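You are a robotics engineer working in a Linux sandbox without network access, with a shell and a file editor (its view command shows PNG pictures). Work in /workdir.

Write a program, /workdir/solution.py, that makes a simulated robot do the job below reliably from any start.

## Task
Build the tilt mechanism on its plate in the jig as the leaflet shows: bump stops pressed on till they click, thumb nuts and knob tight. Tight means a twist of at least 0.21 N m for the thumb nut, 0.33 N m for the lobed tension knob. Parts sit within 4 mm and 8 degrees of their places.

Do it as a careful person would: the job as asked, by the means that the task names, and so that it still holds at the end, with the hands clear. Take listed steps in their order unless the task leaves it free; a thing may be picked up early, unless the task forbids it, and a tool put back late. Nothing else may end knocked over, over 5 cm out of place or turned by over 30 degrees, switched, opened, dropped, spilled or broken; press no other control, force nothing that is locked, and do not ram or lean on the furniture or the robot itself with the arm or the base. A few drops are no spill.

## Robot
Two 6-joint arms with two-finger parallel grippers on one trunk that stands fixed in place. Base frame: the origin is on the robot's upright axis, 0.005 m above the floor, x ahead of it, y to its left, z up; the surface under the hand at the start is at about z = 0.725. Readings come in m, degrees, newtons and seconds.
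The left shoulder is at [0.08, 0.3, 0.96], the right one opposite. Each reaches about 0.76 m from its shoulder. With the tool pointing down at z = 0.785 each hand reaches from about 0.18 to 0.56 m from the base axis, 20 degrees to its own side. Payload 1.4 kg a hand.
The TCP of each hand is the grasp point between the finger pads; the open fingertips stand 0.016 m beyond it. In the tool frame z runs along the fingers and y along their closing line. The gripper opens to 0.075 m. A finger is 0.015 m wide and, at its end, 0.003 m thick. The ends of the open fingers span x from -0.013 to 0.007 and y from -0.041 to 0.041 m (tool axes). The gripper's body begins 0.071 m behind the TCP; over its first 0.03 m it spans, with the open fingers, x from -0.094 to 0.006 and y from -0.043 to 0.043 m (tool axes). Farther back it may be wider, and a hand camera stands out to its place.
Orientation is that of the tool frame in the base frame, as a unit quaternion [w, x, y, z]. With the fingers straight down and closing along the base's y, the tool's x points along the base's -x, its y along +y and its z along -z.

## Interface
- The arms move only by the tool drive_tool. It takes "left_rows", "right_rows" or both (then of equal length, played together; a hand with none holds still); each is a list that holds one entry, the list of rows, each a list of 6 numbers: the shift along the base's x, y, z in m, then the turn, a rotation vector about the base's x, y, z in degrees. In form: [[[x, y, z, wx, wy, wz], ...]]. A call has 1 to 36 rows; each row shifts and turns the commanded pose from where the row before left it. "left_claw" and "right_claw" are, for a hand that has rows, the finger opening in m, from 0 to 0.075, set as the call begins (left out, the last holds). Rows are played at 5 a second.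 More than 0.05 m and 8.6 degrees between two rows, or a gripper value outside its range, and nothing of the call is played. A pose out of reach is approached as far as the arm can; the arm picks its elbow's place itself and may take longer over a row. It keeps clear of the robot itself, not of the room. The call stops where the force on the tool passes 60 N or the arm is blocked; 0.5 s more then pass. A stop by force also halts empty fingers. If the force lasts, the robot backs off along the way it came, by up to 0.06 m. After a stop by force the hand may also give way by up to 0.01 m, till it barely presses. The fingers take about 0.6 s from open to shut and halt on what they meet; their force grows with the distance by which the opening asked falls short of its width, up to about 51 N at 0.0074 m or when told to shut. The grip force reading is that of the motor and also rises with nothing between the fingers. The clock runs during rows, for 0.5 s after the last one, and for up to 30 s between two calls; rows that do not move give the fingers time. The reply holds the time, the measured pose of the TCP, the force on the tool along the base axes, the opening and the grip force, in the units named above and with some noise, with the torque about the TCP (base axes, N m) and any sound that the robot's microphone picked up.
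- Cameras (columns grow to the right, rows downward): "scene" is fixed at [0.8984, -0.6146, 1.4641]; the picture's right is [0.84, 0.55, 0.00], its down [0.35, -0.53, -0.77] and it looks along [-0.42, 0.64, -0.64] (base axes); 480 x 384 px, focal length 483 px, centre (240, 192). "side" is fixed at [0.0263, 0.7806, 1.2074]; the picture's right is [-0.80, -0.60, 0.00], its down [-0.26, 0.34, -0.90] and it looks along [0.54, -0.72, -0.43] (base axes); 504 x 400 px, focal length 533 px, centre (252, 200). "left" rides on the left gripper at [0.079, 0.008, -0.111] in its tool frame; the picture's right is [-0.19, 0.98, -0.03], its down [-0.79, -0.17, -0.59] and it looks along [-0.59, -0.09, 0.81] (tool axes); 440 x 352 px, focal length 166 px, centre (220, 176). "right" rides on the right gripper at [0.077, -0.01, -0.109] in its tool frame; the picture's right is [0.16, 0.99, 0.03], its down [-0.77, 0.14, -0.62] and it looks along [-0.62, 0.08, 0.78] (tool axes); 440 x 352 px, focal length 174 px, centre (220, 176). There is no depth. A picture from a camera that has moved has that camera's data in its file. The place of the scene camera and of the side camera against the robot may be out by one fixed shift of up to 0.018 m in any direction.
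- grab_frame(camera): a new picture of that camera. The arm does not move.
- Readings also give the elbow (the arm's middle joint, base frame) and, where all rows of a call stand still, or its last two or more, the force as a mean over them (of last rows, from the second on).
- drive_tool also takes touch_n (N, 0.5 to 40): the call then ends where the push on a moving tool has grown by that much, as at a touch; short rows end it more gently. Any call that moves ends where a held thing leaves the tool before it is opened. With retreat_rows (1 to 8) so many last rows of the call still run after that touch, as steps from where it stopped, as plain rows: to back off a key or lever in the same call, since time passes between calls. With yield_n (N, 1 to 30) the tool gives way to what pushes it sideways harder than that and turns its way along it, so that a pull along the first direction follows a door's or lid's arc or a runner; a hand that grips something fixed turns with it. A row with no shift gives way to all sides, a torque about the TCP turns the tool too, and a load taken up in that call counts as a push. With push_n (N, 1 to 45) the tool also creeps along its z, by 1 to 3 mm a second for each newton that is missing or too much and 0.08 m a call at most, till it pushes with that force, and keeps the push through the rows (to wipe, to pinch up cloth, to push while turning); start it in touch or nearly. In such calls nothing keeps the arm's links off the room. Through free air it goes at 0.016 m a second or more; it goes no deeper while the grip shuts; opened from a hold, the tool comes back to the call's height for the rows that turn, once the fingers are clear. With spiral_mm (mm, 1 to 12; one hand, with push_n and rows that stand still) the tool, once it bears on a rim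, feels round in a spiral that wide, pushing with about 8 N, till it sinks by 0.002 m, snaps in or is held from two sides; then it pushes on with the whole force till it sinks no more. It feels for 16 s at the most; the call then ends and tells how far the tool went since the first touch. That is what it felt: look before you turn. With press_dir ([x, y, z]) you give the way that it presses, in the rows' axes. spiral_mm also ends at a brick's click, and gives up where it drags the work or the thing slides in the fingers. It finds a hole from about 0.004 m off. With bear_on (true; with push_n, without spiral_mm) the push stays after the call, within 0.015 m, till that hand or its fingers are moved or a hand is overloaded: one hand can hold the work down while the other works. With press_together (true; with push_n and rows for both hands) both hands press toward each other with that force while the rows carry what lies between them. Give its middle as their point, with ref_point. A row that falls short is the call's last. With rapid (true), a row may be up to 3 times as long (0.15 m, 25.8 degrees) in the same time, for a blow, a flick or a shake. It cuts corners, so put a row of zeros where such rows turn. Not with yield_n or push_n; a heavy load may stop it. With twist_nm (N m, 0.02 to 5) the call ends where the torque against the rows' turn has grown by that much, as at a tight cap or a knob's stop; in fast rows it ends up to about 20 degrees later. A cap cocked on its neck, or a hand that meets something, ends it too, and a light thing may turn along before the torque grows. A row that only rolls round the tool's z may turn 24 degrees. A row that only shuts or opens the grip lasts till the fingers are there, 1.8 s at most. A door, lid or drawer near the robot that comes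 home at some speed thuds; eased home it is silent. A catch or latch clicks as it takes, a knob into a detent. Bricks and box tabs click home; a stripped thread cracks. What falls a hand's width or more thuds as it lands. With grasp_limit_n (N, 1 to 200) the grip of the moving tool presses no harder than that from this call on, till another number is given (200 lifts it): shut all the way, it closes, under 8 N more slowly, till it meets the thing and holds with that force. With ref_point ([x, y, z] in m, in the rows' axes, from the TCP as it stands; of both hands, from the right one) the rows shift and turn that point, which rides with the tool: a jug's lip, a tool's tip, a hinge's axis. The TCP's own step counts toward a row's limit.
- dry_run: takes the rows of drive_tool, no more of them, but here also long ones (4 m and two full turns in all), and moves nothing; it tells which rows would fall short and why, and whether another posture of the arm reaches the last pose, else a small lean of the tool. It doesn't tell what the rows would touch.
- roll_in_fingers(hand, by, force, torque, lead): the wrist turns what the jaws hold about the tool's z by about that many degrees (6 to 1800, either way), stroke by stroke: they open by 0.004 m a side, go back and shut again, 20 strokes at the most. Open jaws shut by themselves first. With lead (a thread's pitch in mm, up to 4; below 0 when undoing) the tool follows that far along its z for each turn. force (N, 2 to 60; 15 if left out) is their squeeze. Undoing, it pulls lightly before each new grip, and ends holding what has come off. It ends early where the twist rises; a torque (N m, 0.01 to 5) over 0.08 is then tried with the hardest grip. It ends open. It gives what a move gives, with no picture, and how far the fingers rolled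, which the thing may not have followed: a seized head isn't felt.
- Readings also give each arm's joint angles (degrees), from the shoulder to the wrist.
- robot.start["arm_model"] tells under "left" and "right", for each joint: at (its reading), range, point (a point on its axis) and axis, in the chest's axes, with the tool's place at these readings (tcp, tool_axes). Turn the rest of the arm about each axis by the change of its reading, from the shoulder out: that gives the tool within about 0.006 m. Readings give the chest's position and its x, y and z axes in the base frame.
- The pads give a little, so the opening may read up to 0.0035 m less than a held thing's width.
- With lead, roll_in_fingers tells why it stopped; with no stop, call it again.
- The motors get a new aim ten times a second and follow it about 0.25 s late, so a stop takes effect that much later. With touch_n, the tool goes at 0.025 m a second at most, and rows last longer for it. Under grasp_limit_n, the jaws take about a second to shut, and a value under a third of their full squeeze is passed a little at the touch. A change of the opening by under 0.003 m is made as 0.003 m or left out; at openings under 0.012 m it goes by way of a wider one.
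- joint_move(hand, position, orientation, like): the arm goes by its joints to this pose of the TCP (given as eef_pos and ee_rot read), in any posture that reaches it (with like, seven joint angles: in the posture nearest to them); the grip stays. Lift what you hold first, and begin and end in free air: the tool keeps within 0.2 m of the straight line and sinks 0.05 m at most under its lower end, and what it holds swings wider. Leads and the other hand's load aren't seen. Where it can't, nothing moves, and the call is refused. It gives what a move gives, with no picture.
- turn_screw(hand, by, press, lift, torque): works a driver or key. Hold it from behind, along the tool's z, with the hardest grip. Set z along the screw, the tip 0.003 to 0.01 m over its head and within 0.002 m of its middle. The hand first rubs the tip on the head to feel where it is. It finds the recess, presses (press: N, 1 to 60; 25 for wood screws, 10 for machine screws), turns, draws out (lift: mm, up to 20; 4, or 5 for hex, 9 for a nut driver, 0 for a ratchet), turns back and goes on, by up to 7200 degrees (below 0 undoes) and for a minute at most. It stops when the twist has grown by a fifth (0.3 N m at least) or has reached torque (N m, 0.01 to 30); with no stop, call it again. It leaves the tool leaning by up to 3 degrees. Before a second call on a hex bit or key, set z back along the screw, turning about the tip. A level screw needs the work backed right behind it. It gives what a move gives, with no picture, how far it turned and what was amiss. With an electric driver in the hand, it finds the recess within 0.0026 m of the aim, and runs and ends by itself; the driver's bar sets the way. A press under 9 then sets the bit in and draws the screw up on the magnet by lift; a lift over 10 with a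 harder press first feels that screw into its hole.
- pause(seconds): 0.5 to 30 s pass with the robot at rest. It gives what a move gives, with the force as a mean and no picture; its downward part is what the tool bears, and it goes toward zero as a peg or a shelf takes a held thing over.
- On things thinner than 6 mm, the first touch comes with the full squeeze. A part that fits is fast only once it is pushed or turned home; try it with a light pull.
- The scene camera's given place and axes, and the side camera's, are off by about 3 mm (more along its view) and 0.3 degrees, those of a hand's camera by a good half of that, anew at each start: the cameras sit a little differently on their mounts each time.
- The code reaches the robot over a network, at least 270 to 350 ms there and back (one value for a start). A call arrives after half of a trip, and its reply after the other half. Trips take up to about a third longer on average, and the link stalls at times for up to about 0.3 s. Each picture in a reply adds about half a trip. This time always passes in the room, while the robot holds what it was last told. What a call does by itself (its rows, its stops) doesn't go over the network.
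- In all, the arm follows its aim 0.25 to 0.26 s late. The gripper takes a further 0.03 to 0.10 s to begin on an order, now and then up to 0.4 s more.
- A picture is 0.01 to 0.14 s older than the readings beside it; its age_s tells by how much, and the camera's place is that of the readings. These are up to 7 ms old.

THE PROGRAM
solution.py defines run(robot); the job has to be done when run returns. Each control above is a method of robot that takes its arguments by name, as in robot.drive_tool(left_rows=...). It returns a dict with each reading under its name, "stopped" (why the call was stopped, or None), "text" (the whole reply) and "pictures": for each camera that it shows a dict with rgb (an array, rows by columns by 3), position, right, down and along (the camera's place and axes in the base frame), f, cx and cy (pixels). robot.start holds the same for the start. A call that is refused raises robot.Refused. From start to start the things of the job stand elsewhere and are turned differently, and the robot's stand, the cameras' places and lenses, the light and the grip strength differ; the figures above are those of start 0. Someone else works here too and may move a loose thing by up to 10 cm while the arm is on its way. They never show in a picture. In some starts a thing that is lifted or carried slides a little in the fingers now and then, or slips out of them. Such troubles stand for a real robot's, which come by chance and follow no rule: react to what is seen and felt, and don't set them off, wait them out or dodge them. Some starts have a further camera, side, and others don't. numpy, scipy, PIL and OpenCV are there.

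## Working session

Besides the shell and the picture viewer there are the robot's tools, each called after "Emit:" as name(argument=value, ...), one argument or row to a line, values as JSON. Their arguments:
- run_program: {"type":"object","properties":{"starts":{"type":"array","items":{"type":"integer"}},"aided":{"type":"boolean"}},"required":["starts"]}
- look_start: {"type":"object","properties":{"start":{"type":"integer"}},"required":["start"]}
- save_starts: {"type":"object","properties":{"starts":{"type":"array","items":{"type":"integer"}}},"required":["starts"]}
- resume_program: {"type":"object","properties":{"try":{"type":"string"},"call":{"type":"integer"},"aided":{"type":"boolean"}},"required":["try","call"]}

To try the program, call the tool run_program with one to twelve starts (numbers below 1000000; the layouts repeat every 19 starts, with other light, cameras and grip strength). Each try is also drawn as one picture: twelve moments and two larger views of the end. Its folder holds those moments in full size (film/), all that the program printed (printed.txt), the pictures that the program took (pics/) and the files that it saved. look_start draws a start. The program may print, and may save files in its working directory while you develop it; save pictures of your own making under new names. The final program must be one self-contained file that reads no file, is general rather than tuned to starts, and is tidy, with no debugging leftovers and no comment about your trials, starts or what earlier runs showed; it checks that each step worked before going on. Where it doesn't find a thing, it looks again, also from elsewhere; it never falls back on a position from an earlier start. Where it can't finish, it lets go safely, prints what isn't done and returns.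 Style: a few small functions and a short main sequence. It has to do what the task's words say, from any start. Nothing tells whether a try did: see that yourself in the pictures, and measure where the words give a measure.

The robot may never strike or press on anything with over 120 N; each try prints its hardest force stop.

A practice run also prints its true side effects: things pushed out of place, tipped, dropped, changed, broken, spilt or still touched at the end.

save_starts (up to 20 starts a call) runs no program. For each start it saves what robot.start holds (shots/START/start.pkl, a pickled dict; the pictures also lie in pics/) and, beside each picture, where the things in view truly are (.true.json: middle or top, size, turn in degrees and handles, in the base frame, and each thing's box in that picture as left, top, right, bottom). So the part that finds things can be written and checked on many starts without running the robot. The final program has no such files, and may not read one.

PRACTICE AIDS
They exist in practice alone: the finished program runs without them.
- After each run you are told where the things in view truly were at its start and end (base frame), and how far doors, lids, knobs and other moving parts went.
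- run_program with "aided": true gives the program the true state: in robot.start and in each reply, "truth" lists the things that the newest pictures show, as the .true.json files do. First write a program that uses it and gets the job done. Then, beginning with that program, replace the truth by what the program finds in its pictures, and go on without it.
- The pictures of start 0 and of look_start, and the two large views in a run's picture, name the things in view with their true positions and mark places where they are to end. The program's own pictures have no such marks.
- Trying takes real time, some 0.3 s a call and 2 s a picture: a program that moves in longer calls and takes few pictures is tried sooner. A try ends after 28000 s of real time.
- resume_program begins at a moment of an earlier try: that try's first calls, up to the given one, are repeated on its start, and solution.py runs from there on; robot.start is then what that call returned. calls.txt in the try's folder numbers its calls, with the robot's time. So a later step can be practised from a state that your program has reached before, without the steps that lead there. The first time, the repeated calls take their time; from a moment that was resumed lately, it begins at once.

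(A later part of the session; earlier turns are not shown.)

```bash
cd /workdir; dev/sm 023 | cut -c1-220
```

```text
023_start19 S survey@57 a [78 thumb nut is not where it was] S a a a a [213 bump stop is not where it was] S a a S pulled@411 s0@441 s1@474 s2@499 a s3@541 s4@564 s5@587 a SLIP@615 [615 left hand did not get through] S S

023_start21 S survey@54 a a a a S pulled@229 s0@270 s1@295 s2@320 a s3@363 s4@386 s5@409 s6@432 s7@457 s8@484 s9@509 s10@534 s11@565 a [588 thumb nut is not where it was] S s12@726 a s13@828 s14@931 s15@1067 s16@1094 s17

023_start31 S survey@54 a [74 thumb nut is not where it was] S a a a a a a S pulled@345 s0@370 s1@393 s2@415 a s3@457 s4@482 s5@508 s6@533 s7@560 s8@588 s9@613 a s10@657 s11@686 s12@774 a s13@881 s14@985 s15@1148 s16@117

023_start43 S survey@54 a a a a S pulled@230 s0@265 s1@300 s2@333 a s3@376 s4@399 s5@423 s6@447 s7@470 s8@495 s9@520 s10@543 s11@575 s12@652 s13@732 s14@827 s15@958 s16@983 s17@1007 [1009 tension knob lies otherwise than

023_start47 S survey@54 a a a a a a [170 spacer sleeve is not where it was] S S pulled@341 s0@378 s1@410 s2@432 s3@456 s4@482 s5@505 s6@528 s7@560 [563 spacer sleeve lies otherwise than thought] [565 spacer sleeve lies o

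023_start51 S survey@64 S a a a a S pulled@315 s0@346 [400 bump stop does not click] s1@435 s2@460 s3@483 s4@506 [509 small spring lies otherwise than thought] [511 small spring lies otherwise than thought] [513 small sp

023_start52 S survey@54 a a a a a S pulled@245 s0@267 s1@292 a s2@334 s3@359 s4@383 s5@406 s6@427 s7@453 s8@480 s9@504 s10@529 s11@559 s12@641 s13@724 s14@826 s15@965 s16@991 s17@1017 s18@1087 | cpu 90 rss 312 | 1124  28

023_start55 S survey@57 a a a a a a S pulled@271 s0@295 s1@317 s2@342 a s3@442 s4@464 s5@488 s6@510 s7@537 a s8@582 s9@613 s10@642 s11@672 s12@745 a s13@833 s14@922 s15@1042 s16@1066 s17@1093 s18@1162 | cpu 110 rss 315 |

023_start64 S survey@59 a a a a a a [180 bump stop lies otherwise than thought] a S pulled@297 s0@319 a a s1@384 s2@409 a s3@451 s4@476 a s5@517 s6@538 s7@562 a [573 right hand did not get through] a a a s8@647 s9@677 s1

023_start73 S survey@57 a a a a a a S pulled@274 s0@297 s1@326 s2@350 a s3@414 s4@436 s5@458 s6@479 s7@504 s8@532 s9@556 s10@582 s11@612 s12@686 a s13@780 s14@869 s15@1001 s16@1028 s17@1055 s18@1126 | cpu 111 rss 313 | 1
```

```bash
cd /workdir && dev/sm 023 21 31 43 47 51 64 | sed 's/ s[0-9]*@[0-9]*//g' | cut -c1-700; W=170 dev/lg 023_start19 587 660 | grep -v found | head -70; tail -30 runs/023_start19/log.txt | grep -v "drag_jig\|look" | cut -c1-150 | head -5; grep -n -A12 Traceback runs/023_start19/log.txt | tail -5
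```

```text
023_start21 S survey@54 a a a a S pulled@229 a a [588 thumb nut is not where it was] S a | cpu 113 rss 321 | 1263  3098 r cross 14r [-269.6 -494.6  188.9] err [ 1.2 -1.3 -1.4  0.  -0.4 -0.3] F [ 4. -1.  1.] ga 

023_start31 S survey@54 a [74 thumb nut is not where it was] S a a a a a a S pulled@345 a a a a | cpu 129 rss 323 | 1386  3352 r cross 14r [-309.2 -470.5  205.1] err [ 0.5  0.   1.2 -0.7 -0.2  0. ] F [ 2. -1. -0.] ga 

023_start43 S survey@54 a a a a S pulled@230 a [1009 tension knob lies otherwise than thought] a [1033 tension knob lies otherwise than thought] [1036 tension knob lies otherwise than thought] a | cpu 126 rss 321 | 1168  2944 r cross 12r [-218.2 -460.3  189.2] err [ 1.9 -0.4 -0.5  0.2 -0.3 -0.3] F [ 3. -1.  2.] ga 

023_start47 S survey@54 a a a a a a [170 spacer sleeve is not where it was] S S pulled@341 [563 spacer sleeve lies otherwise than thought] [565 spacer sleeve lies otherwise than thought] [567 spacer sleeve lies otherwise than thought] [569 spacer sleeve lies otherwise than thought] S a | cpu 145 rss 338 | 1395  3458 r cross 21r [-255.2 -403.8  204.6] err [ 2.3 -1.3  0.8 -0.2 -0.3  0.4] F [-2.  1. -1.] ga 

023_start51 S survey@64 S a a a a S pulled@315 [400 bump stop does not click] [509 small spring lies otherwise than thought] [511 small spring lies otherwise than thought] [513 small spring lies otherwise than thought] S S a a a a a a | cpu 190 rss 315 | 1448  3573 r cross 12r [-259.3 -349.8  195.8] err [ 0.5 -0.3 -0.  -0.2 -0.1 -0.1] F [ 4. -0.  1.] ga 

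023_start64 S survey@59 a a a a a a [180 bump stop lies otherwise than thought] a S pulled@297 a a a a a [573 right hand did not get through] a a a a | cpu 137 rss 324 | 1342  3428 r cross 17r [-166.6 -366.8  201.8] err [ 2.3  0.3  0.1 -0.  -0.2  0.3] F [ 2. -1. -0.] ga 

 587 1227 look 151 [-0.34 -0.72 0.14 0.08 0.01 -0.05]
 587 1227 < move_part True
 587 1227 FITTED Seat(small spring [0 32 4]) seen 0.47 [0.5 1.6 -0.3 3.6 -1 -0.7]
 587 1227 > fit Seat(height lever rod [0 56 20.5])
 587 1227 > move_part sleeve[124 61.4 15.2] t1 h-0 s0.99
 587 1227 < plan (Way(left c0.5 w14 at[122 62 29] lean16 hd-24 ->[-65 220 0] t1) False)
 587 1227 > take Way(left c0.5 w14 at[122 62 29] lean16 hd-24 ->[-65 220 0] t1) sleeve[124 61.4 15.2] t1 h-0 s0.99
 588 1233 l glide 18r [121.7 62.6 67.3] err [-0.2 0.3 -1.6 0 0.2 -0.2] F [-11 6 -0] gap 39.3 
 589 1233 look 122 [-2 -0.07 0.13 0.04 -0.06 0.07]
 589 1233 < locate (0.96 [124.4 61.8 -0.1] t0.2)
 590 1236 l glide 7r [123.4 62 53.8] err [1 -0.6 0.9 -0.2 -0.2 0] F [1 -1 -0] gap 39.3 
 591 1239 l land 8r [122.3 61.6 36] err [-0.1 -1 1.1 -0.1 0 -0.2] F [-9 4 1] gap 39.3 
 592 1239 look 124 [-0.44 -0.36 0.08 0.05 -0.13 -0.02]
 593 1242 l glide 7r [122.1 62.6 28] err [-0.4 0.1 -0.9 0.1 0 0] F [0 -1 0] gap 39.3 
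 594 1244 l go 5r [122.1 62.6 28] err [-0.4 0.1 -0.9 0.1 0 0] F [0 -1 0] gap 12.1 
 595 1244 look 117 [-0.01 0.11 -0.02 0.01 -0.09 0.1]
 595 1244 hold moved [0 0.2 0 -0.1 -0.1 0]
 596 1247 l glide 11r [122.5 62.8 53.4] err [0.1 -0.1 0.3 -0.1 -0.1 -0.1] F [5 -2 -1] gap 12.1 part [124.9 61.9 25.3] t0.2 
 596 1247 > set_aside Way(left c0.5 w14 at[122 62 29] lean16 hd-24 ->[-65 220 0] t1)
 597 1251 l glide 16r [-68.4 221.6 42.5] err [-1 0.7 -0.7 0.2 0 0.3] F [-1 0 -0] gap 12.1 part [-65.8 220.8 14.4] t0.7 
 598 1251 look 182 [-0.31 -0.1 -0.01 0.02 0.11 -0.05]
 598 1251 hold moved [0.3 0 0.1 0 0.7 0]
 599 1254 l glide 7r [-66.9 221.5 32.5] err [0.6 0.6 0.1 0 0.2 0.1] F [0 0 -0] gap 12.1 part [-64.3 220.6 4.1] t0.4 
 600 1256 l go 5r [-65.7 221.6 27.8] err [1.9 0.7 1.9 -0.1 -0.1 0.1] F [4 -2 1] gap 12.1 part [-62.9 220.7 -0.5] t0.7 
 600 1256 > let_go left 14
 601 1257 l go 1r [-65.8 221.4 27.6] err [-0.2 -0.2 0.8 0 0 0] F [-1 0 1] gap 12.1 
 602 1259 l go 3r [-65.8 221 27.5] err [-0.1 -0.6 0.7 0 0 0] F [-1 0 1] gap 22.3 
 603 1262 l land 9r [-63.9 221.6 53.5] err [1.7 0.1 0.7 -0.2 -0.3 0] F [-1 0 2] gap 22.3 
 604 1263 l go 1r [-66.3 221.8 67.6] err [-0.7 0.2 -0.3 0 0 0] F [-1 0 -1] gap 38.4 
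 605 1263 look 207 [-0.59 0.24 -0.12 0.01 0.09 0.03]
 605 1263 < locate (1.00 [-63.6 220.1 -0.2] t0.4)
 605 1263 < move_part True
 605 1263 > move_part rod[26.7 353.8 17.9] t1 h-0 s0.98 Seat(height lever rod [0 56 20.5])
 605 1263 < plan (Way(left c0.0 w8 at[15 366 27] lean-1 hd-0 ->[0 56 20] t0) True)
 605 1263 > take Way(left c0.0 w8 at[15 366 27] lean-1 hd-0 ->[0 56 20] t0) rod[26.7 353.8 17.9] t1 h-0 s0.98
 606 1267 l glide 13r [15.8 365.7 66.6] err [1.1 0 -0.2 0.1 -0.2 -0.2] F [-1 0 -0] gap 32.3 
 607 1267 look 73 [1.16 -0.64 -0.21 0 0.03 -0.03]
 607 1267 < locate (0.54 [-19.3 365.4 18.7] t0.8)
 608 1270 l glide 7r [16.5 365.7 51.6] err [0.8 0.1 0.7 -0.1 -0.3 0] F [8 1 -2] gap 32.3 
 609 1273 l land 8r [17 364.6 34.5] err [1.3 -1 1.7 -0.2 -0.2 0] F [5 1 -2] gap 32.3 
 610 1273 look 58 [0.35 0.24 -0.09 0.02 -0.04 0.08]
 611 1275 l glide 7r [15 366 26.8] err [-0.8 0.4 0 -0.1 0.2 0.1] F [1 0 -1] gap 32.3 
 612 1277 l go 5r [14.9 365.7 26.8] err [-0.8 0.1 0 0 0.2 0.1] F [0 0 1] gap 7.0 
 613 1277 look 61 [0.7 -0.11 -0.19 0.01 0.01 -0.09]
 613 1277 hold moved [0.1 0 0.1 -0.3 -0.1 -0.1]
 614 1281 l glide 11r [14.1 366.1 50.2] err [-0.9 0.7 -1.6 0 0.1 -0.1] F [1 0 -1] gap 7.0 part [-20.2 366.2 42.5] t0.6 
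 614 1281 > insert Way(left c0.0 w8 at[15 366 27] lean-1 hd-0 ->[0 56 20] t0) Seat(height lever rod [0 56 20.5])
 614 1281 > slide_on left Seat(height lever rod [0 56 20.5]) [0 56 20.5] t0.0
 615 1283 l glide 18r [56 233.9 59.6] err [21.7 177.9 8.6 -0.3 -0.9 -0.2] F [1 -1 -1] gap 0.0 part [21.9 234 51.5] t1.0 stopped in row 5 (left hand): the held thing left 
 615 1283 ! FAILED slide_on the left hand did not get through
 615 1283 ! FAILED insert the left hand did not get through
 615 1283 > put_back Way(left c0.0 w8 at[15 366 27] lean-1 hd-0 ->[0 56 20] t0)
 615 1283 > let_go left 8
 616 1284 l go 1r [55.9 233.9 59.5] err [-0.1 0 0.9 0 0 0] F [0 0 1] gap 0.0 
 617 1286 l go 3r [55.9 233.8 59.5] err [-0.1 -0.1 0.9 0 0 0] F [1 0 -0] gap 16.3 
 618 1288 l land 9r [55.9 234.1 84.1] err [-0.1 0.2 -0.5 0 0.1 0.3] F [4 0 -1] gap 16.3 
 619 1290 l go 1r [55.4 233.6 97.3] err [-0.6 -0.4 -2.3 0 0.7 0.2] F [0 0 -2] gap 32.3 
 619 1290 < move_part True
 619 1290 > survey 
 955  1984   > let_go left 16
 956  1986    l go 1r [ 78.5 311.6  20.6] err [ 2.8  0.2  1.3 -0.2 -0.6  0.1] F [9. 0. 4.] gap 5.5  
 957  1987    l go 3r [ 75.4 312.3  19.6] err [-0.3  0.9  0.3  0.1 -0.1 -0. ] F [1. 1. 4.] gap 23.7  
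 958  1990    l land 9r [ 68.6 308.2  29.6] err [ -7.1  -3.3 -15.7  -1.1   1.9  -0.1] F [-0.  0.  0.] gap 23.9  
 959  1992    l go 1r [ 65.8 307.9  41.3] err [ -9.9  -3.6 -19.   -1.1   2.5  -0.2] F [ 1. -0. -1.] gap 39.9  
814-    try: r=f(*a,**k)
815-           ~^^^^^^^^
816-  File "/workdir/src/l_job.py", line 85, in fit
817-    raise Failed(f"a {seat.kind.name} could not be fitted")
818-a_geometry.Failed: a height lever rod could not be fitted
```

```bash
cd /workdir && wc -l src/* && ls dev runs | head -100
```

```text
      0 src/__pycache__
    169 src/a_geometry.py
    106 src/b_belief.py
    172 src/c_view.py
     97 src/d_shape.py
    194 src/e_parts.py
    199 src/f_hand.py
    246 src/g_plan.py
    178 src/h_find.py
    150 src/i_bench.py
    176 src/j_work.py
    171 src/k_fit.py
    108 src/l_job.py
   1966 totalwc: src/__pycache__: Is a directory
```

```bash
cd /workdir && cat src/a_geometry.py src/b_belief.py src/c_view.py
```

```text
"""Build the tilt mechanism in its jig with two arms and their hand cameras.

Lengths are in mm and angles in degrees. A pose is a 4 x 4 matrix in the base frame.
"""
from collections import defaultdict, namedtuple
from contextlib import suppress
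from copy import copy
from itertools import product

import cv2
import numpy as np
from scipy.ndimage import gaussian_filter1d
from scipy.spatial.transform import Rotation

inv, norm = np.linalg.inv, np.linalg.norm
X, Y, Z = np.eye(3)


class Failed(Exception):
    """A step did not work."""


# ---------------------------------------------------------------- poses

def shift(vector):
    vector = np.asarray(vector, float)
    pose = np.tile(np.eye(4), vector.shape[:-1] + (1, 1))
    pose[..., :3, 3] = vector
    return pose


def turn(axis, angle=1.0):
    vector = np.asarray(angle, float)[..., None] * axis
    pose = shift(0 * vector)
    matrix = Rotation.from_rotvec(vector.reshape(-1, 3), degrees=True).as_matrix()
    pose[..., :3, :3] = matrix.reshape(vector.shape + (3,))
    return pose


def place_of(pose):
    return pose[..., :3, 3]


def turn_of(pose):
    return Rotation.from_matrix(pose[..., :3, :3]).as_rotvec(degrees=True)


def tilt_of(pose):
    return np.degrees(np.arccos(np.clip(pose[..., 2, 2], -1, 1)))


def raised(pose, height):
    return shift(np.asarray(height, float)[..., None] * Z) @ pose


def scaled(pose, factor):
    """The same pose in another unit of length."""
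    return shift((factor - 1) * place_of(pose)) @ pose


def carry(pose, points):
    """Points given in a pose's own frame, as seen from outside it."""
    points = np.asarray(points, float)
    if pose.ndim == 2:
        return points @ pose[:3, :3].T + pose[:3, 3]
    return points @ np.swapaxes(pose[..., :3, :3], -1, -2) + pose[..., None, :3, 3]


def nudge(step):
    """The pose of a shift and a rotation vector, given as six numbers."""
    return shift(step[:3]) @ turn(np.asarray(step[3:], float))


def step_between(start, end):
    """The shift and the rotation vector, in base axes, from one pose to another."""
    return np.concatenate([place_of(end) - place_of(start), turn_of(end @ inv(start))], -1)


def stepped(pose, step):
    """The pose after such a step."""
    return shift(place_of(pose)) @ nudge(step) @ shift(-place_of(pose)) @ pose


def unit(vector):
    return vector / (norm(vector, axis=-1, keepdims=True) + 1e-12)


def heading_of(vector):
    return np.degrees(np.arctan2(vector[..., 1], vector[..., 0]))


def tool_pose(place, heading, lean):
    """Fingers down, swung forward by lean; their closing line lies level, across the heading."""
    return shift(place) @ turn(Z, heading) @ turn(Y, 180 - np.asarray(lean))


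# ---------------------------------------------------------------- the arm

SHOULDER = {"left": np.array([60., 300, 960]), "right": np.array([60., -300, 960])}
JOINT_AXES = np.array([Z, Y, Y, Y, X, Z])
LINKS = np.array([[20., 0, 0], [0, 0, 264], [-60, 0, 245], [0, 0, 74], [0, 0, 0], [44, 0, 167]])
JOINT_LOW, JOINT_HIGH = np.array([[-120, -88, 22, -88, -88, -118], [120, 118, 175, 88, 88, 118]])
GIVE = np.array([0.72, 0.72, 0.72, 5.3, 5.3, 5.3])  # how far each joint yields to one N m
STICTION = np.array([0.3, 0.6, 0.45, 0.38, 0.38, 0.38])  # how far the aim must lead a joint to break it loose


def link_poses(side, angles, base=np.eye(4), stretch=np.zeros(6)):
    """The pose at the end of each link; the last one is the tool's."""
    poses = [shift(SHOULDER[side]) @ base]
    for link in turn(JOINT_AXES, angles) @ shift(LINKS + stretch[:, None] * Z):
        poses.append(poses[-1] @ link)
    return np.array(poses[1:])


def joint_angles(side, pose):
    """Inverse kinematics of one or many poses; out of reach, the elbow comes out straight."""
    wrist = place_of(pose @ shift(-LINKS[5])) - SHOULDER[side]
    swing = heading_of(wrist)
    axes = (turn(Z, -swing) @ pose)[..., :3, :3]
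    pitch = (np.arctan2(axes[..., 0, 2], axes[..., 2, 2]) + 0.5) % (2 * np.pi) - 0.5
    bend = -np.arcsin(np.clip(axes[..., 1, 2], -1, 1))
    roll = np.arctan2(axes[..., 1, 0], axes[..., 1, 1])
    out = norm(wrist[..., :2], axis=-1) - LINKS[0, 0] - LINKS[3, 2] * np.sin(pitch)
    up = wrist[..., 2] - LINKS[3, 2] * np.cos(pitch)
    upper, fore = norm(LINKS[1]), norm(LINKS[2])
    elbow = np.arccos(np.clip((out ** 2 + up ** 2 - upper ** 2 - fore ** 2) / (2 * upper * fore), -1, 1))
    lift = np.arctan2(out, up) - np.arctan2(fore * np.sin(elbow), upper + fore * np.cos(elbow))
    elbow = elbow + np.arctan2(-LINKS[2, 0], LINKS[2, 2])
    return np.degrees(np.stack([np.radians(swing), lift, elbow, pitch - lift - elbow, bend, roll], -1))


def gravity_torques(side, angles):
    """Rough load on each joint in N m, which is what makes the arm sag."""
    poses = link_poses(side, angles)
    ends = place_of(poses)
    centres = np.array([(ends[0] + ends[1]) / 2, (ends[1] + ends[2]) / 2, ends[3], ends[3] + 70 * poses[5, :3, 2]])
    weights, borne_by = np.array([12, 12, 5, 8]), np.array([1, 2, 3, 5])
    torques = np.zeros(6)
    for joint in range(1, 6):
        moment = (weights * (borne_by >= joint)) @ (centres - ends[joint - 1]) / 1000
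        torques[joint] = np.cross(Z, moment) @ poses[joint - 1, :3, :3] @ JOINT_AXES[joint]
    return torques


def pressing(side, angles, direction=-Z):
    """How far the aim must lead each joint for the tool to press in this direction with one newton."""
    poses = link_poses(side, angles)
    arms = place_of(poses[-1]) - np.r_[[SHOULDER[side]], place_of(poses[:-1])]
    return GIVE * np.einsum("nij,nj,ni->n", poses[:, :3, :3], JOINT_AXES, np.cross(arms, direction)) / 1000


def line(side, start, goal):
    """Poses at short steps from one to another: the joints turn evenly, but the climb is steady and a short way straight."""
    first, last = joint_angles(side, np.array([start, goal]))
    shares = np.linspace(0, 1, int(max(norm(place_of(goal - start)) / 10, np.abs(last - first).max() / 5)) + 2)
    poses = np.array([link_poses(side, first + t * (last - first))[-1] for t in shares])
    straight = slice(0 if norm(place_of(goal - start)[:2]) < 60 else 2, 3)
    poses[:, straight, 3] = (place_of(start) + shares[:, None] * place_of(goal - start))[:, straight]
    return poses


def paced(poses, speed):
    """Poses along a line, one for each fifth of a second, easing in and out."""
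    steps = step_between(poses[:-1], poses[1:])
    times = np.r_[0, np.cumsum(np.maximum(5 * norm(steps[:, :3], axis=1) / speed, norm(steps[:, 3:], axis=1) / 7.5) + 1e-6)]
    count = int(times[-1]) + 1
    shares = np.cumsum(np.convolve(np.ones(count), np.ones(min(count, 3))))
    stages = np.interp(shares / shares[-1] * times[-1], times, np.arange(len(times))) - 1e-9
    return [stepped(poses[int(stage)], stage % 1 * steps[int(stage)]) for stage in stages]
from a_geometry import *
# ---------------------------------------------------------------- what the robot believes

class Belief:
    """Kalman filter over the jig's pose and size and over the errors of both arms' readings.

    The work is described in the jig's frame: origin under the plate's middle on the board's top,
    lengths as designed. The state is the jig's x, y, z, heading and size, then ARM_DOUBT for each arm.
    """
    ARM_DOUBT = np.array([
        [3, 3, 3, 0.3, 0.9, 0.3],  # the shoulder's pose
        [1.5, 1.5, 1.5, 2.5, 2.5, 2.5],  # joint offsets
        [0, 0.1, 0.06, 0.4, 0.4, 0],  # sag for each N m
        [0, 2.5, 2.5, 1, 0, 1],  # link lengths
        [1.5, 1.5, 2.2, 0.17, 0.17, 0.17],  # the camera's seat
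        [0.12, 0.1, 0.1, 0.08, 0.1, 0.1]])  # play
    ARM = {"left": 5, "right": 41}

    def __init__(self):
        self.mean = np.r_[520, 0, 740, 0, 0.95, np.zeros(72)]
        self.cover = np.diag(np.r_[13, 13, 10, 1.5, 0.03, self.ARM_DOUBT.ravel(), self.ARM_DOUBT.ravel()] ** 2)

    @property
    def size(self):
        return self.mean[4]

    def to_base(self, pose):
        return shift(self.mean[:3]) @ turn(Z, self.mean[3]) @ scaled(pose, self.size)

    def to_jig(self, pose):
        return scaled(turn(Z, -self.mean[3]) @ shift(-self.mean[:3]) @ pose, 1 / self.size)

    def errors(self, side):
        return self.mean[self.ARM[side]:][:36].reshape(6, 6)

    def tool(self, side, reading):
        """Where in the jig's frame a tool is that reads this pose."""
        base, offset, sag, stretch, _, play = self.errors(side)
        angles = joint_angles(side, reading)
        bent = link_poses(side, angles + offset + sag * gravity_torques(side, angles) + play, nudge(base), stretch)
        return self.to_jig(bent[-1] @ inv(link_poses(side, angles)[-1]) @ reading)

    def reading(self, side, pose):
        """What the tool reads when it is at this pose in the jig's frame."""
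        reading = wanted = self.to_base(pose)
        for _ in range(4):
            reading = reading @ inv(self.to_base(self.tool(side, reading))) @ wanted
        return reading

    def seat(self, side, mount):
        """The camera's pose on its tool."""
        return scaled(mount @ nudge(self.errors(side)[4]), 1 / self.size)

    def expect(self, side, reading, mount):
        """The camera's pose in the jig's frame, and how it changes with the state."""
        pose, slope = self.tool(side, reading) @ self.seat(side, mount), np.zeros((6, len(self.mean)))
        for i in np.r_[0:5, self.ARM[side] + np.flatnonzero(self.ARM_DOUBT)]:
            self.mean[i] += 1e-4
            slope[:, i] = step_between(pose, self.tool(side, reading) @ self.seat(side, mount)) / 1e-4
            self.mean[i] -= 1e-4
        return pose, slope

    def gain(self, slope, weight):
        return self.cover @ slope.T @ inv(np.eye(len(slope)) + weight @ slope @ self.cover @ slope.T) @ weight

    def narrow(self, gain, slope):
        self.cover = self.cover - gain @ slope @ self.cover
        self.cover = (self.cover + self.cover.T) / 2

    def learn(self, side, reading, mount, seen, weight):
        """Take in a camera pose found in a picture; weight is the picture's information on it."""
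        prior = self.mean.copy()
        for _ in range(4):
            pose, slope = self.expect(side, reading, mount)
            miss, gain = step_between(pose, seen), self.gain(slope, weight)
            self.mean = prior + gain @ (miss + slope @ (self.mean - prior))
            if norm(miss) < 4:
                break
        self.narrow(gain, slope)

    def learn_seat(self, side, mount, miss, weight):
        """Take in how far from their place the fingers show in the hand's own picture."""
        slope = np.zeros((3, len(self.mean)))
        slope[:, self.ARM[side] + 24:][:, :3] = -mount[:3, :3]
        gain = self.gain(slope, weight)
        self.mean = self.mean + gain @ miss
        self.narrow(gain, slope)

    def moved(self, side, change):
        """The play of each joint is forgotten as far as the arm has moved."""
        play = np.arange(30, 36) + self.ARM[side]
        keep = np.ones(len(self.mean))
        keep[play] = np.exp(-0.1 - (np.abs(change) + np.abs(change).mean()) / 10)
        self.mean = self.mean * keep
        self.cover = self.cover * np.outer(keep, keep)
        self.cover[play, play] += (1 - keep[play] ** 2) * self.ARM_DOUBT[5] ** 2

    def move_jig(self, pose, doubt):
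        """The jig has gone to about this pose, as seen from where it was."""
        pose = self.to_base(pose)
        self.mean[:4] = np.r_[place_of(pose), turn_of(pose)[2]]
        self.doubt_jig(doubt)

    def doubt_jig(self, amount):
        """The jig lies loose on the table and may have slid by about this much."""
        self.cover[[0, 1, 3], [0, 1, 3]] += (amount * np.array([1, 1, 0.25])) ** 2
from b_belief import *
# ---------------------------------------------------------------- pictures and the jig in them

PLATE_TOP, TABLE = 4, -12
BOARD = np.array([(180., -400), (180, 400), (-120, 400), (-120, -400)])
PLATE = np.array([(85., -120), (85, -92), (56, -60), (56, 20), (85, 46.3), (85, 120)])
PLATE = np.r_[PLATE, PLATE[::-1] * [-1, 1]]
PLATE_EDGES = {1: (.08, .92), 2: (.04, .96), 3: (.08, .92), 4: (.04, .36), 5: (.06, .18), 11: (.06, .18)}


def camera_pose(picture):
    pose = shift(1000 * np.array(picture["position"]))
    axes = np.array([picture["right"], picture["down"], picture["along"]]).T
    pose[:3, :3] = Rotation.from_matrix(axes).as_matrix()
    return pose


class View:
    """A picture with its camera's pose in the jig's frame; free marks what the hand doesn't hide."""

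    def __init__(self, picture, pose):
        self.pixels = np.array(picture["rgb"], np.uint8)
        self.focal, self.centre = picture["f"], np.array([picture["cx"], picture["cy"]]) - 0.5
        self.pose = pose
        self.free = np.pad(np.ones(np.subtract(self.pixels.shape[:2], 4), np.uint8), 2)

    @property
    def rgb(self):
        return np.float32(self.pixels)

    def depth(self, points):
        return (points - place_of(self.pose)) @ self.pose[:3, 2]

    def project(self, points):
        local = (points - place_of(self.pose)) @ self.pose[:3, :3]
        return self.focal * local[..., :2] / np.maximum(local[..., 2:], 1) + self.centre

    def without(self, solids):
        """The same view, but blind where these solids are."""
        view = copy(self)
        view.free = self.free.copy()
        for corners in (solid.reshape(-1, 3) for solid in solids if self.depth(solid).max() > 10):
            hull = cv2.convexHull(self.project(corners).clip(-4000, 4000).round().astype(np.int32))
            cv2.fillConvexPoly(view.free, hull, 0)
            cv2.polylines(view.free, [hull], True, 0, 3)
        return view

    def shows(self, pixels):
        return sample(self.free, pixels, cv2.INTER_NEAREST) > 0

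    def across(self, points, outward, along):
        """The unit normals in the picture of edges that run through these points."""
        pixels = self.project(points)
        normals = unit(self.project(points + along) - pixels)[..., ::-1] * [1, -1]
        return normals * np.sign(np.sum((self.project(points + outward) - pixels) * normals, -1))[..., None]

    def slopes(self, points, normals):
        """How many pixels each edge moves along its normal for a mm that its point moves."""
        local = (points - place_of(self.pose)) @ self.pose[:3, :3]
        back = -np.sum(normals * local[:, :2], 1) / local[:, 2]
        return (np.c_[normals, back] * self.focal / local[:, 2:]) @ self.pose[:3, :3].T


def sample(image, pixels, method=cv2.INTER_LINEAR):
    """The image's values at an array of pixel places."""
    flat = np.asarray(pixels, np.float32).reshape(-1, 2).clip(-4000, 4000)
    grid = np.resize(flat, (len(flat) // 256 + 1, 256, 2))
    values = cv2.remap(image, grid, None, method, borderMode=cv2.BORDER_REPLICATE)
    return values.reshape((-1,) + image.shape[2:])[:len(flat)].reshape(pixels.shape[:-1] + image.shape[2:])


def woodness(rgb):
    red, blue = rgb[..., 0], rgb[..., 2]
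    return np.clip(5 * (red - blue) / (red + blue + 40), 0, 1)


def edge_profiles(image, pixels, normals, reach):
    """Offsets along the normals, and the height of the image's step at each of them."""
    pitch, blur = (0.5, 0.8) if reach < 6 else (1.0, 2.5)
    offsets = np.arange(-reach - 3 * blur, reach + 3 * blur + 0.01, pitch)
    line = pixels[:, None] + normals[:, None] * offsets[:, None]
    aside = (normals[:, ::-1] * [1, -1])[:, None]
    values = sum(sample(image, line + k * aside, cv2.INTER_CUBIC) for k in (-1, 0, 1)) / 3
    return offsets, gaussian_filter1d(values, blur / pitch, axis=1, order=1) * 2.5 * blur / pitch


def strongest(offsets, steps, reach):
    """The offset and height of each profile's best step; the height is 0 where it has no peak."""
    best = np.where(np.abs(offsets) <= reach, steps * (1 - 0.3 * (offsets / reach) ** 2), -np.inf).argmax(1)
    before, peak, after = (steps[np.arange(len(best)), best + k] for k in (-1, 0, 1))
    between = np.clip(0.5 * (before - after) / np.minimum(before - 2 * peak + after, -1e-9), -1, 1)
    return offsets[best] + between * (offsets[1] - offsets[0]), peak * (peak >= np.maximum(before, after))


def jig_outline():
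    """Points on the plate's and the board's outline: place, direction, and the height of the edge's foot."""
    pieces = [(BOARD[i], BOARD[(i + 1) % 4], (.01, .99), 0, -10.6, 8) for i in range(4)]
    for i, span in PLATE_EDGES.items():
        a, b = PLATE[i], PLATE[(i + 1) % 12]
        pieces += [(a, b, span, PLATE_TOP, 0, 3), (b * [-1, 1], a * [-1, 1], 1 - np.array(span), PLATE_TOP, 0, 3)]
    rows = [[*(a + t * (b - a)), top, *unit(b - a), 0, foot] for a, b, span, top, foot, gap in pieces
            for t in np.linspace(*span, int(norm(b - a) * abs(span[1] - span[0]) / gap) + 1)]
    return np.split(np.array(rows), [3, 6], axis=1)


JIG_OUTLINE = jig_outline()


def jig_edges(view, reach):
    """The outline's points that show as edges: the points, the pixels found and their normals."""
    points, along, foot = JIG_OUTLINE
    outward, on_plate = np.cross(along, Z), points[:, 2] > 0
    facing = np.sum((place_of(view.pose) - points) * outward, 1) > 0
    points = np.where(facing[:, None], np.c_[points[:, :2], foot], points)
    pixels, normals = view.project(points), view.across(points, outward, along)
    keep = view.shows(pixels) & (view.depth(points) > 30)
    points, pixels, normals, on_plate = points[keep], pixels[keep], normals[keep], on_plate[keep]
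    if len(points) < 10:
        return points, pixels, normals
    red, _, blue = cv2.split(view.rgb)
    layers = np.dstack([red / 100, (blue - red) / 50]) if reach < 6 else woodness(view.rgb)[..., None] * np.float32([1, -1])
    offsets, steps = edge_profiles(layers, pixels, normals, reach)
    offsets, heights = strongest(offsets, np.where(on_plate[:, None], steps[..., 0], steps[..., 1]), reach)
    good = heights > 0.25
    return points[good], (pixels + normals * (offsets + 0.18)[:, None])[good], normals[good]


def track_jig(view, cover):
    """Move the view's pose till the jig's outline lies on its edges.

    Returns the picture's information on that pose and how many points agree.
    """
    expected, weight, agree = view.pose, np.zeros((6, 6)), 0
    doubt = np.sqrt(np.trace(cover[:3, :3]) + 9 * np.trace(cover[3:, 3:]))
    for reach in [r for r in (40, 30, 20, 12, 8) if r < 4 * doubt] + [5, 3, 2.5]:
        points, found, normals = jig_edges(view, reach)
        if len(points) < 10:
            return np.zeros((6, 6)), 0
        spread = max(reach / 6, 0.4)
        for _ in range(4):
            miss = np.sum((view.project(points) - found) * normals, 1)
            slopes = view.slopes(points, normals)
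            slopes = np.c_[-slopes, np.radians(np.cross(slopes, points - place_of(view.pose)))]
            trust = 0.5 / (spread ** 2 + miss ** 2)
            weight = slopes.T @ (slopes * trust[:, None])
            pull = slopes.T @ (trust * miss) + inv(cover) @ step_between(expected, view.pose)
            view.pose = stepped(view.pose, -np.linalg.solve(weight + inv(cover), pull))
        agree = np.sum(np.abs(miss) < 0.7)
    return weight, agree


def plan_points(xs, ys, height):
    """A level grid of points: rows run along x, columns along y."""
    return np.stack(np.broadcast_arrays(xs[:, None], ys[None, :], float(height)), -1)


def search_jig(view, reach):
    """Where the jig's pattern of wood fits best, as a pose in the frame that the view now has."""
    xs, ys = np.arange(-200 - reach, 261 + reach, 4.), np.arange(-480 - reach, 481 + reach, 4.)
    points = plan_points(xs, ys, 0)
    pixels = view.project(points)
    wood = (sample(woodness(view.rgb), pixels) - 0.4) * (view.shows(pixels) & (view.depth(points) > 30))
    fits = []
    for heading in np.arange(-24, 25, 2.):
        pattern = np.full((116, 241), -0.5, np.float32)
        for outline, value in ((BOARD, 1), (PLATE, -3)):
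            corners = (outline @ turn(Z, heading)[:2, :2].T + [200, 480]) / 4
            cv2.fillPoly(pattern, [corners[:, ::-1].round().astype(np.int32)], value)
        _, score, _, (column, row) = cv2.minMaxLoc(cv2.matchTemplate(np.float32(wood), pattern, cv2.TM_CCORR))
        fits.append((score, 4 * row - reach, 4 * column - reach, heading))
    _, x, y, heading = max(fits)
    return shift([x, y, 0]) @ turn(Z, heading)
```

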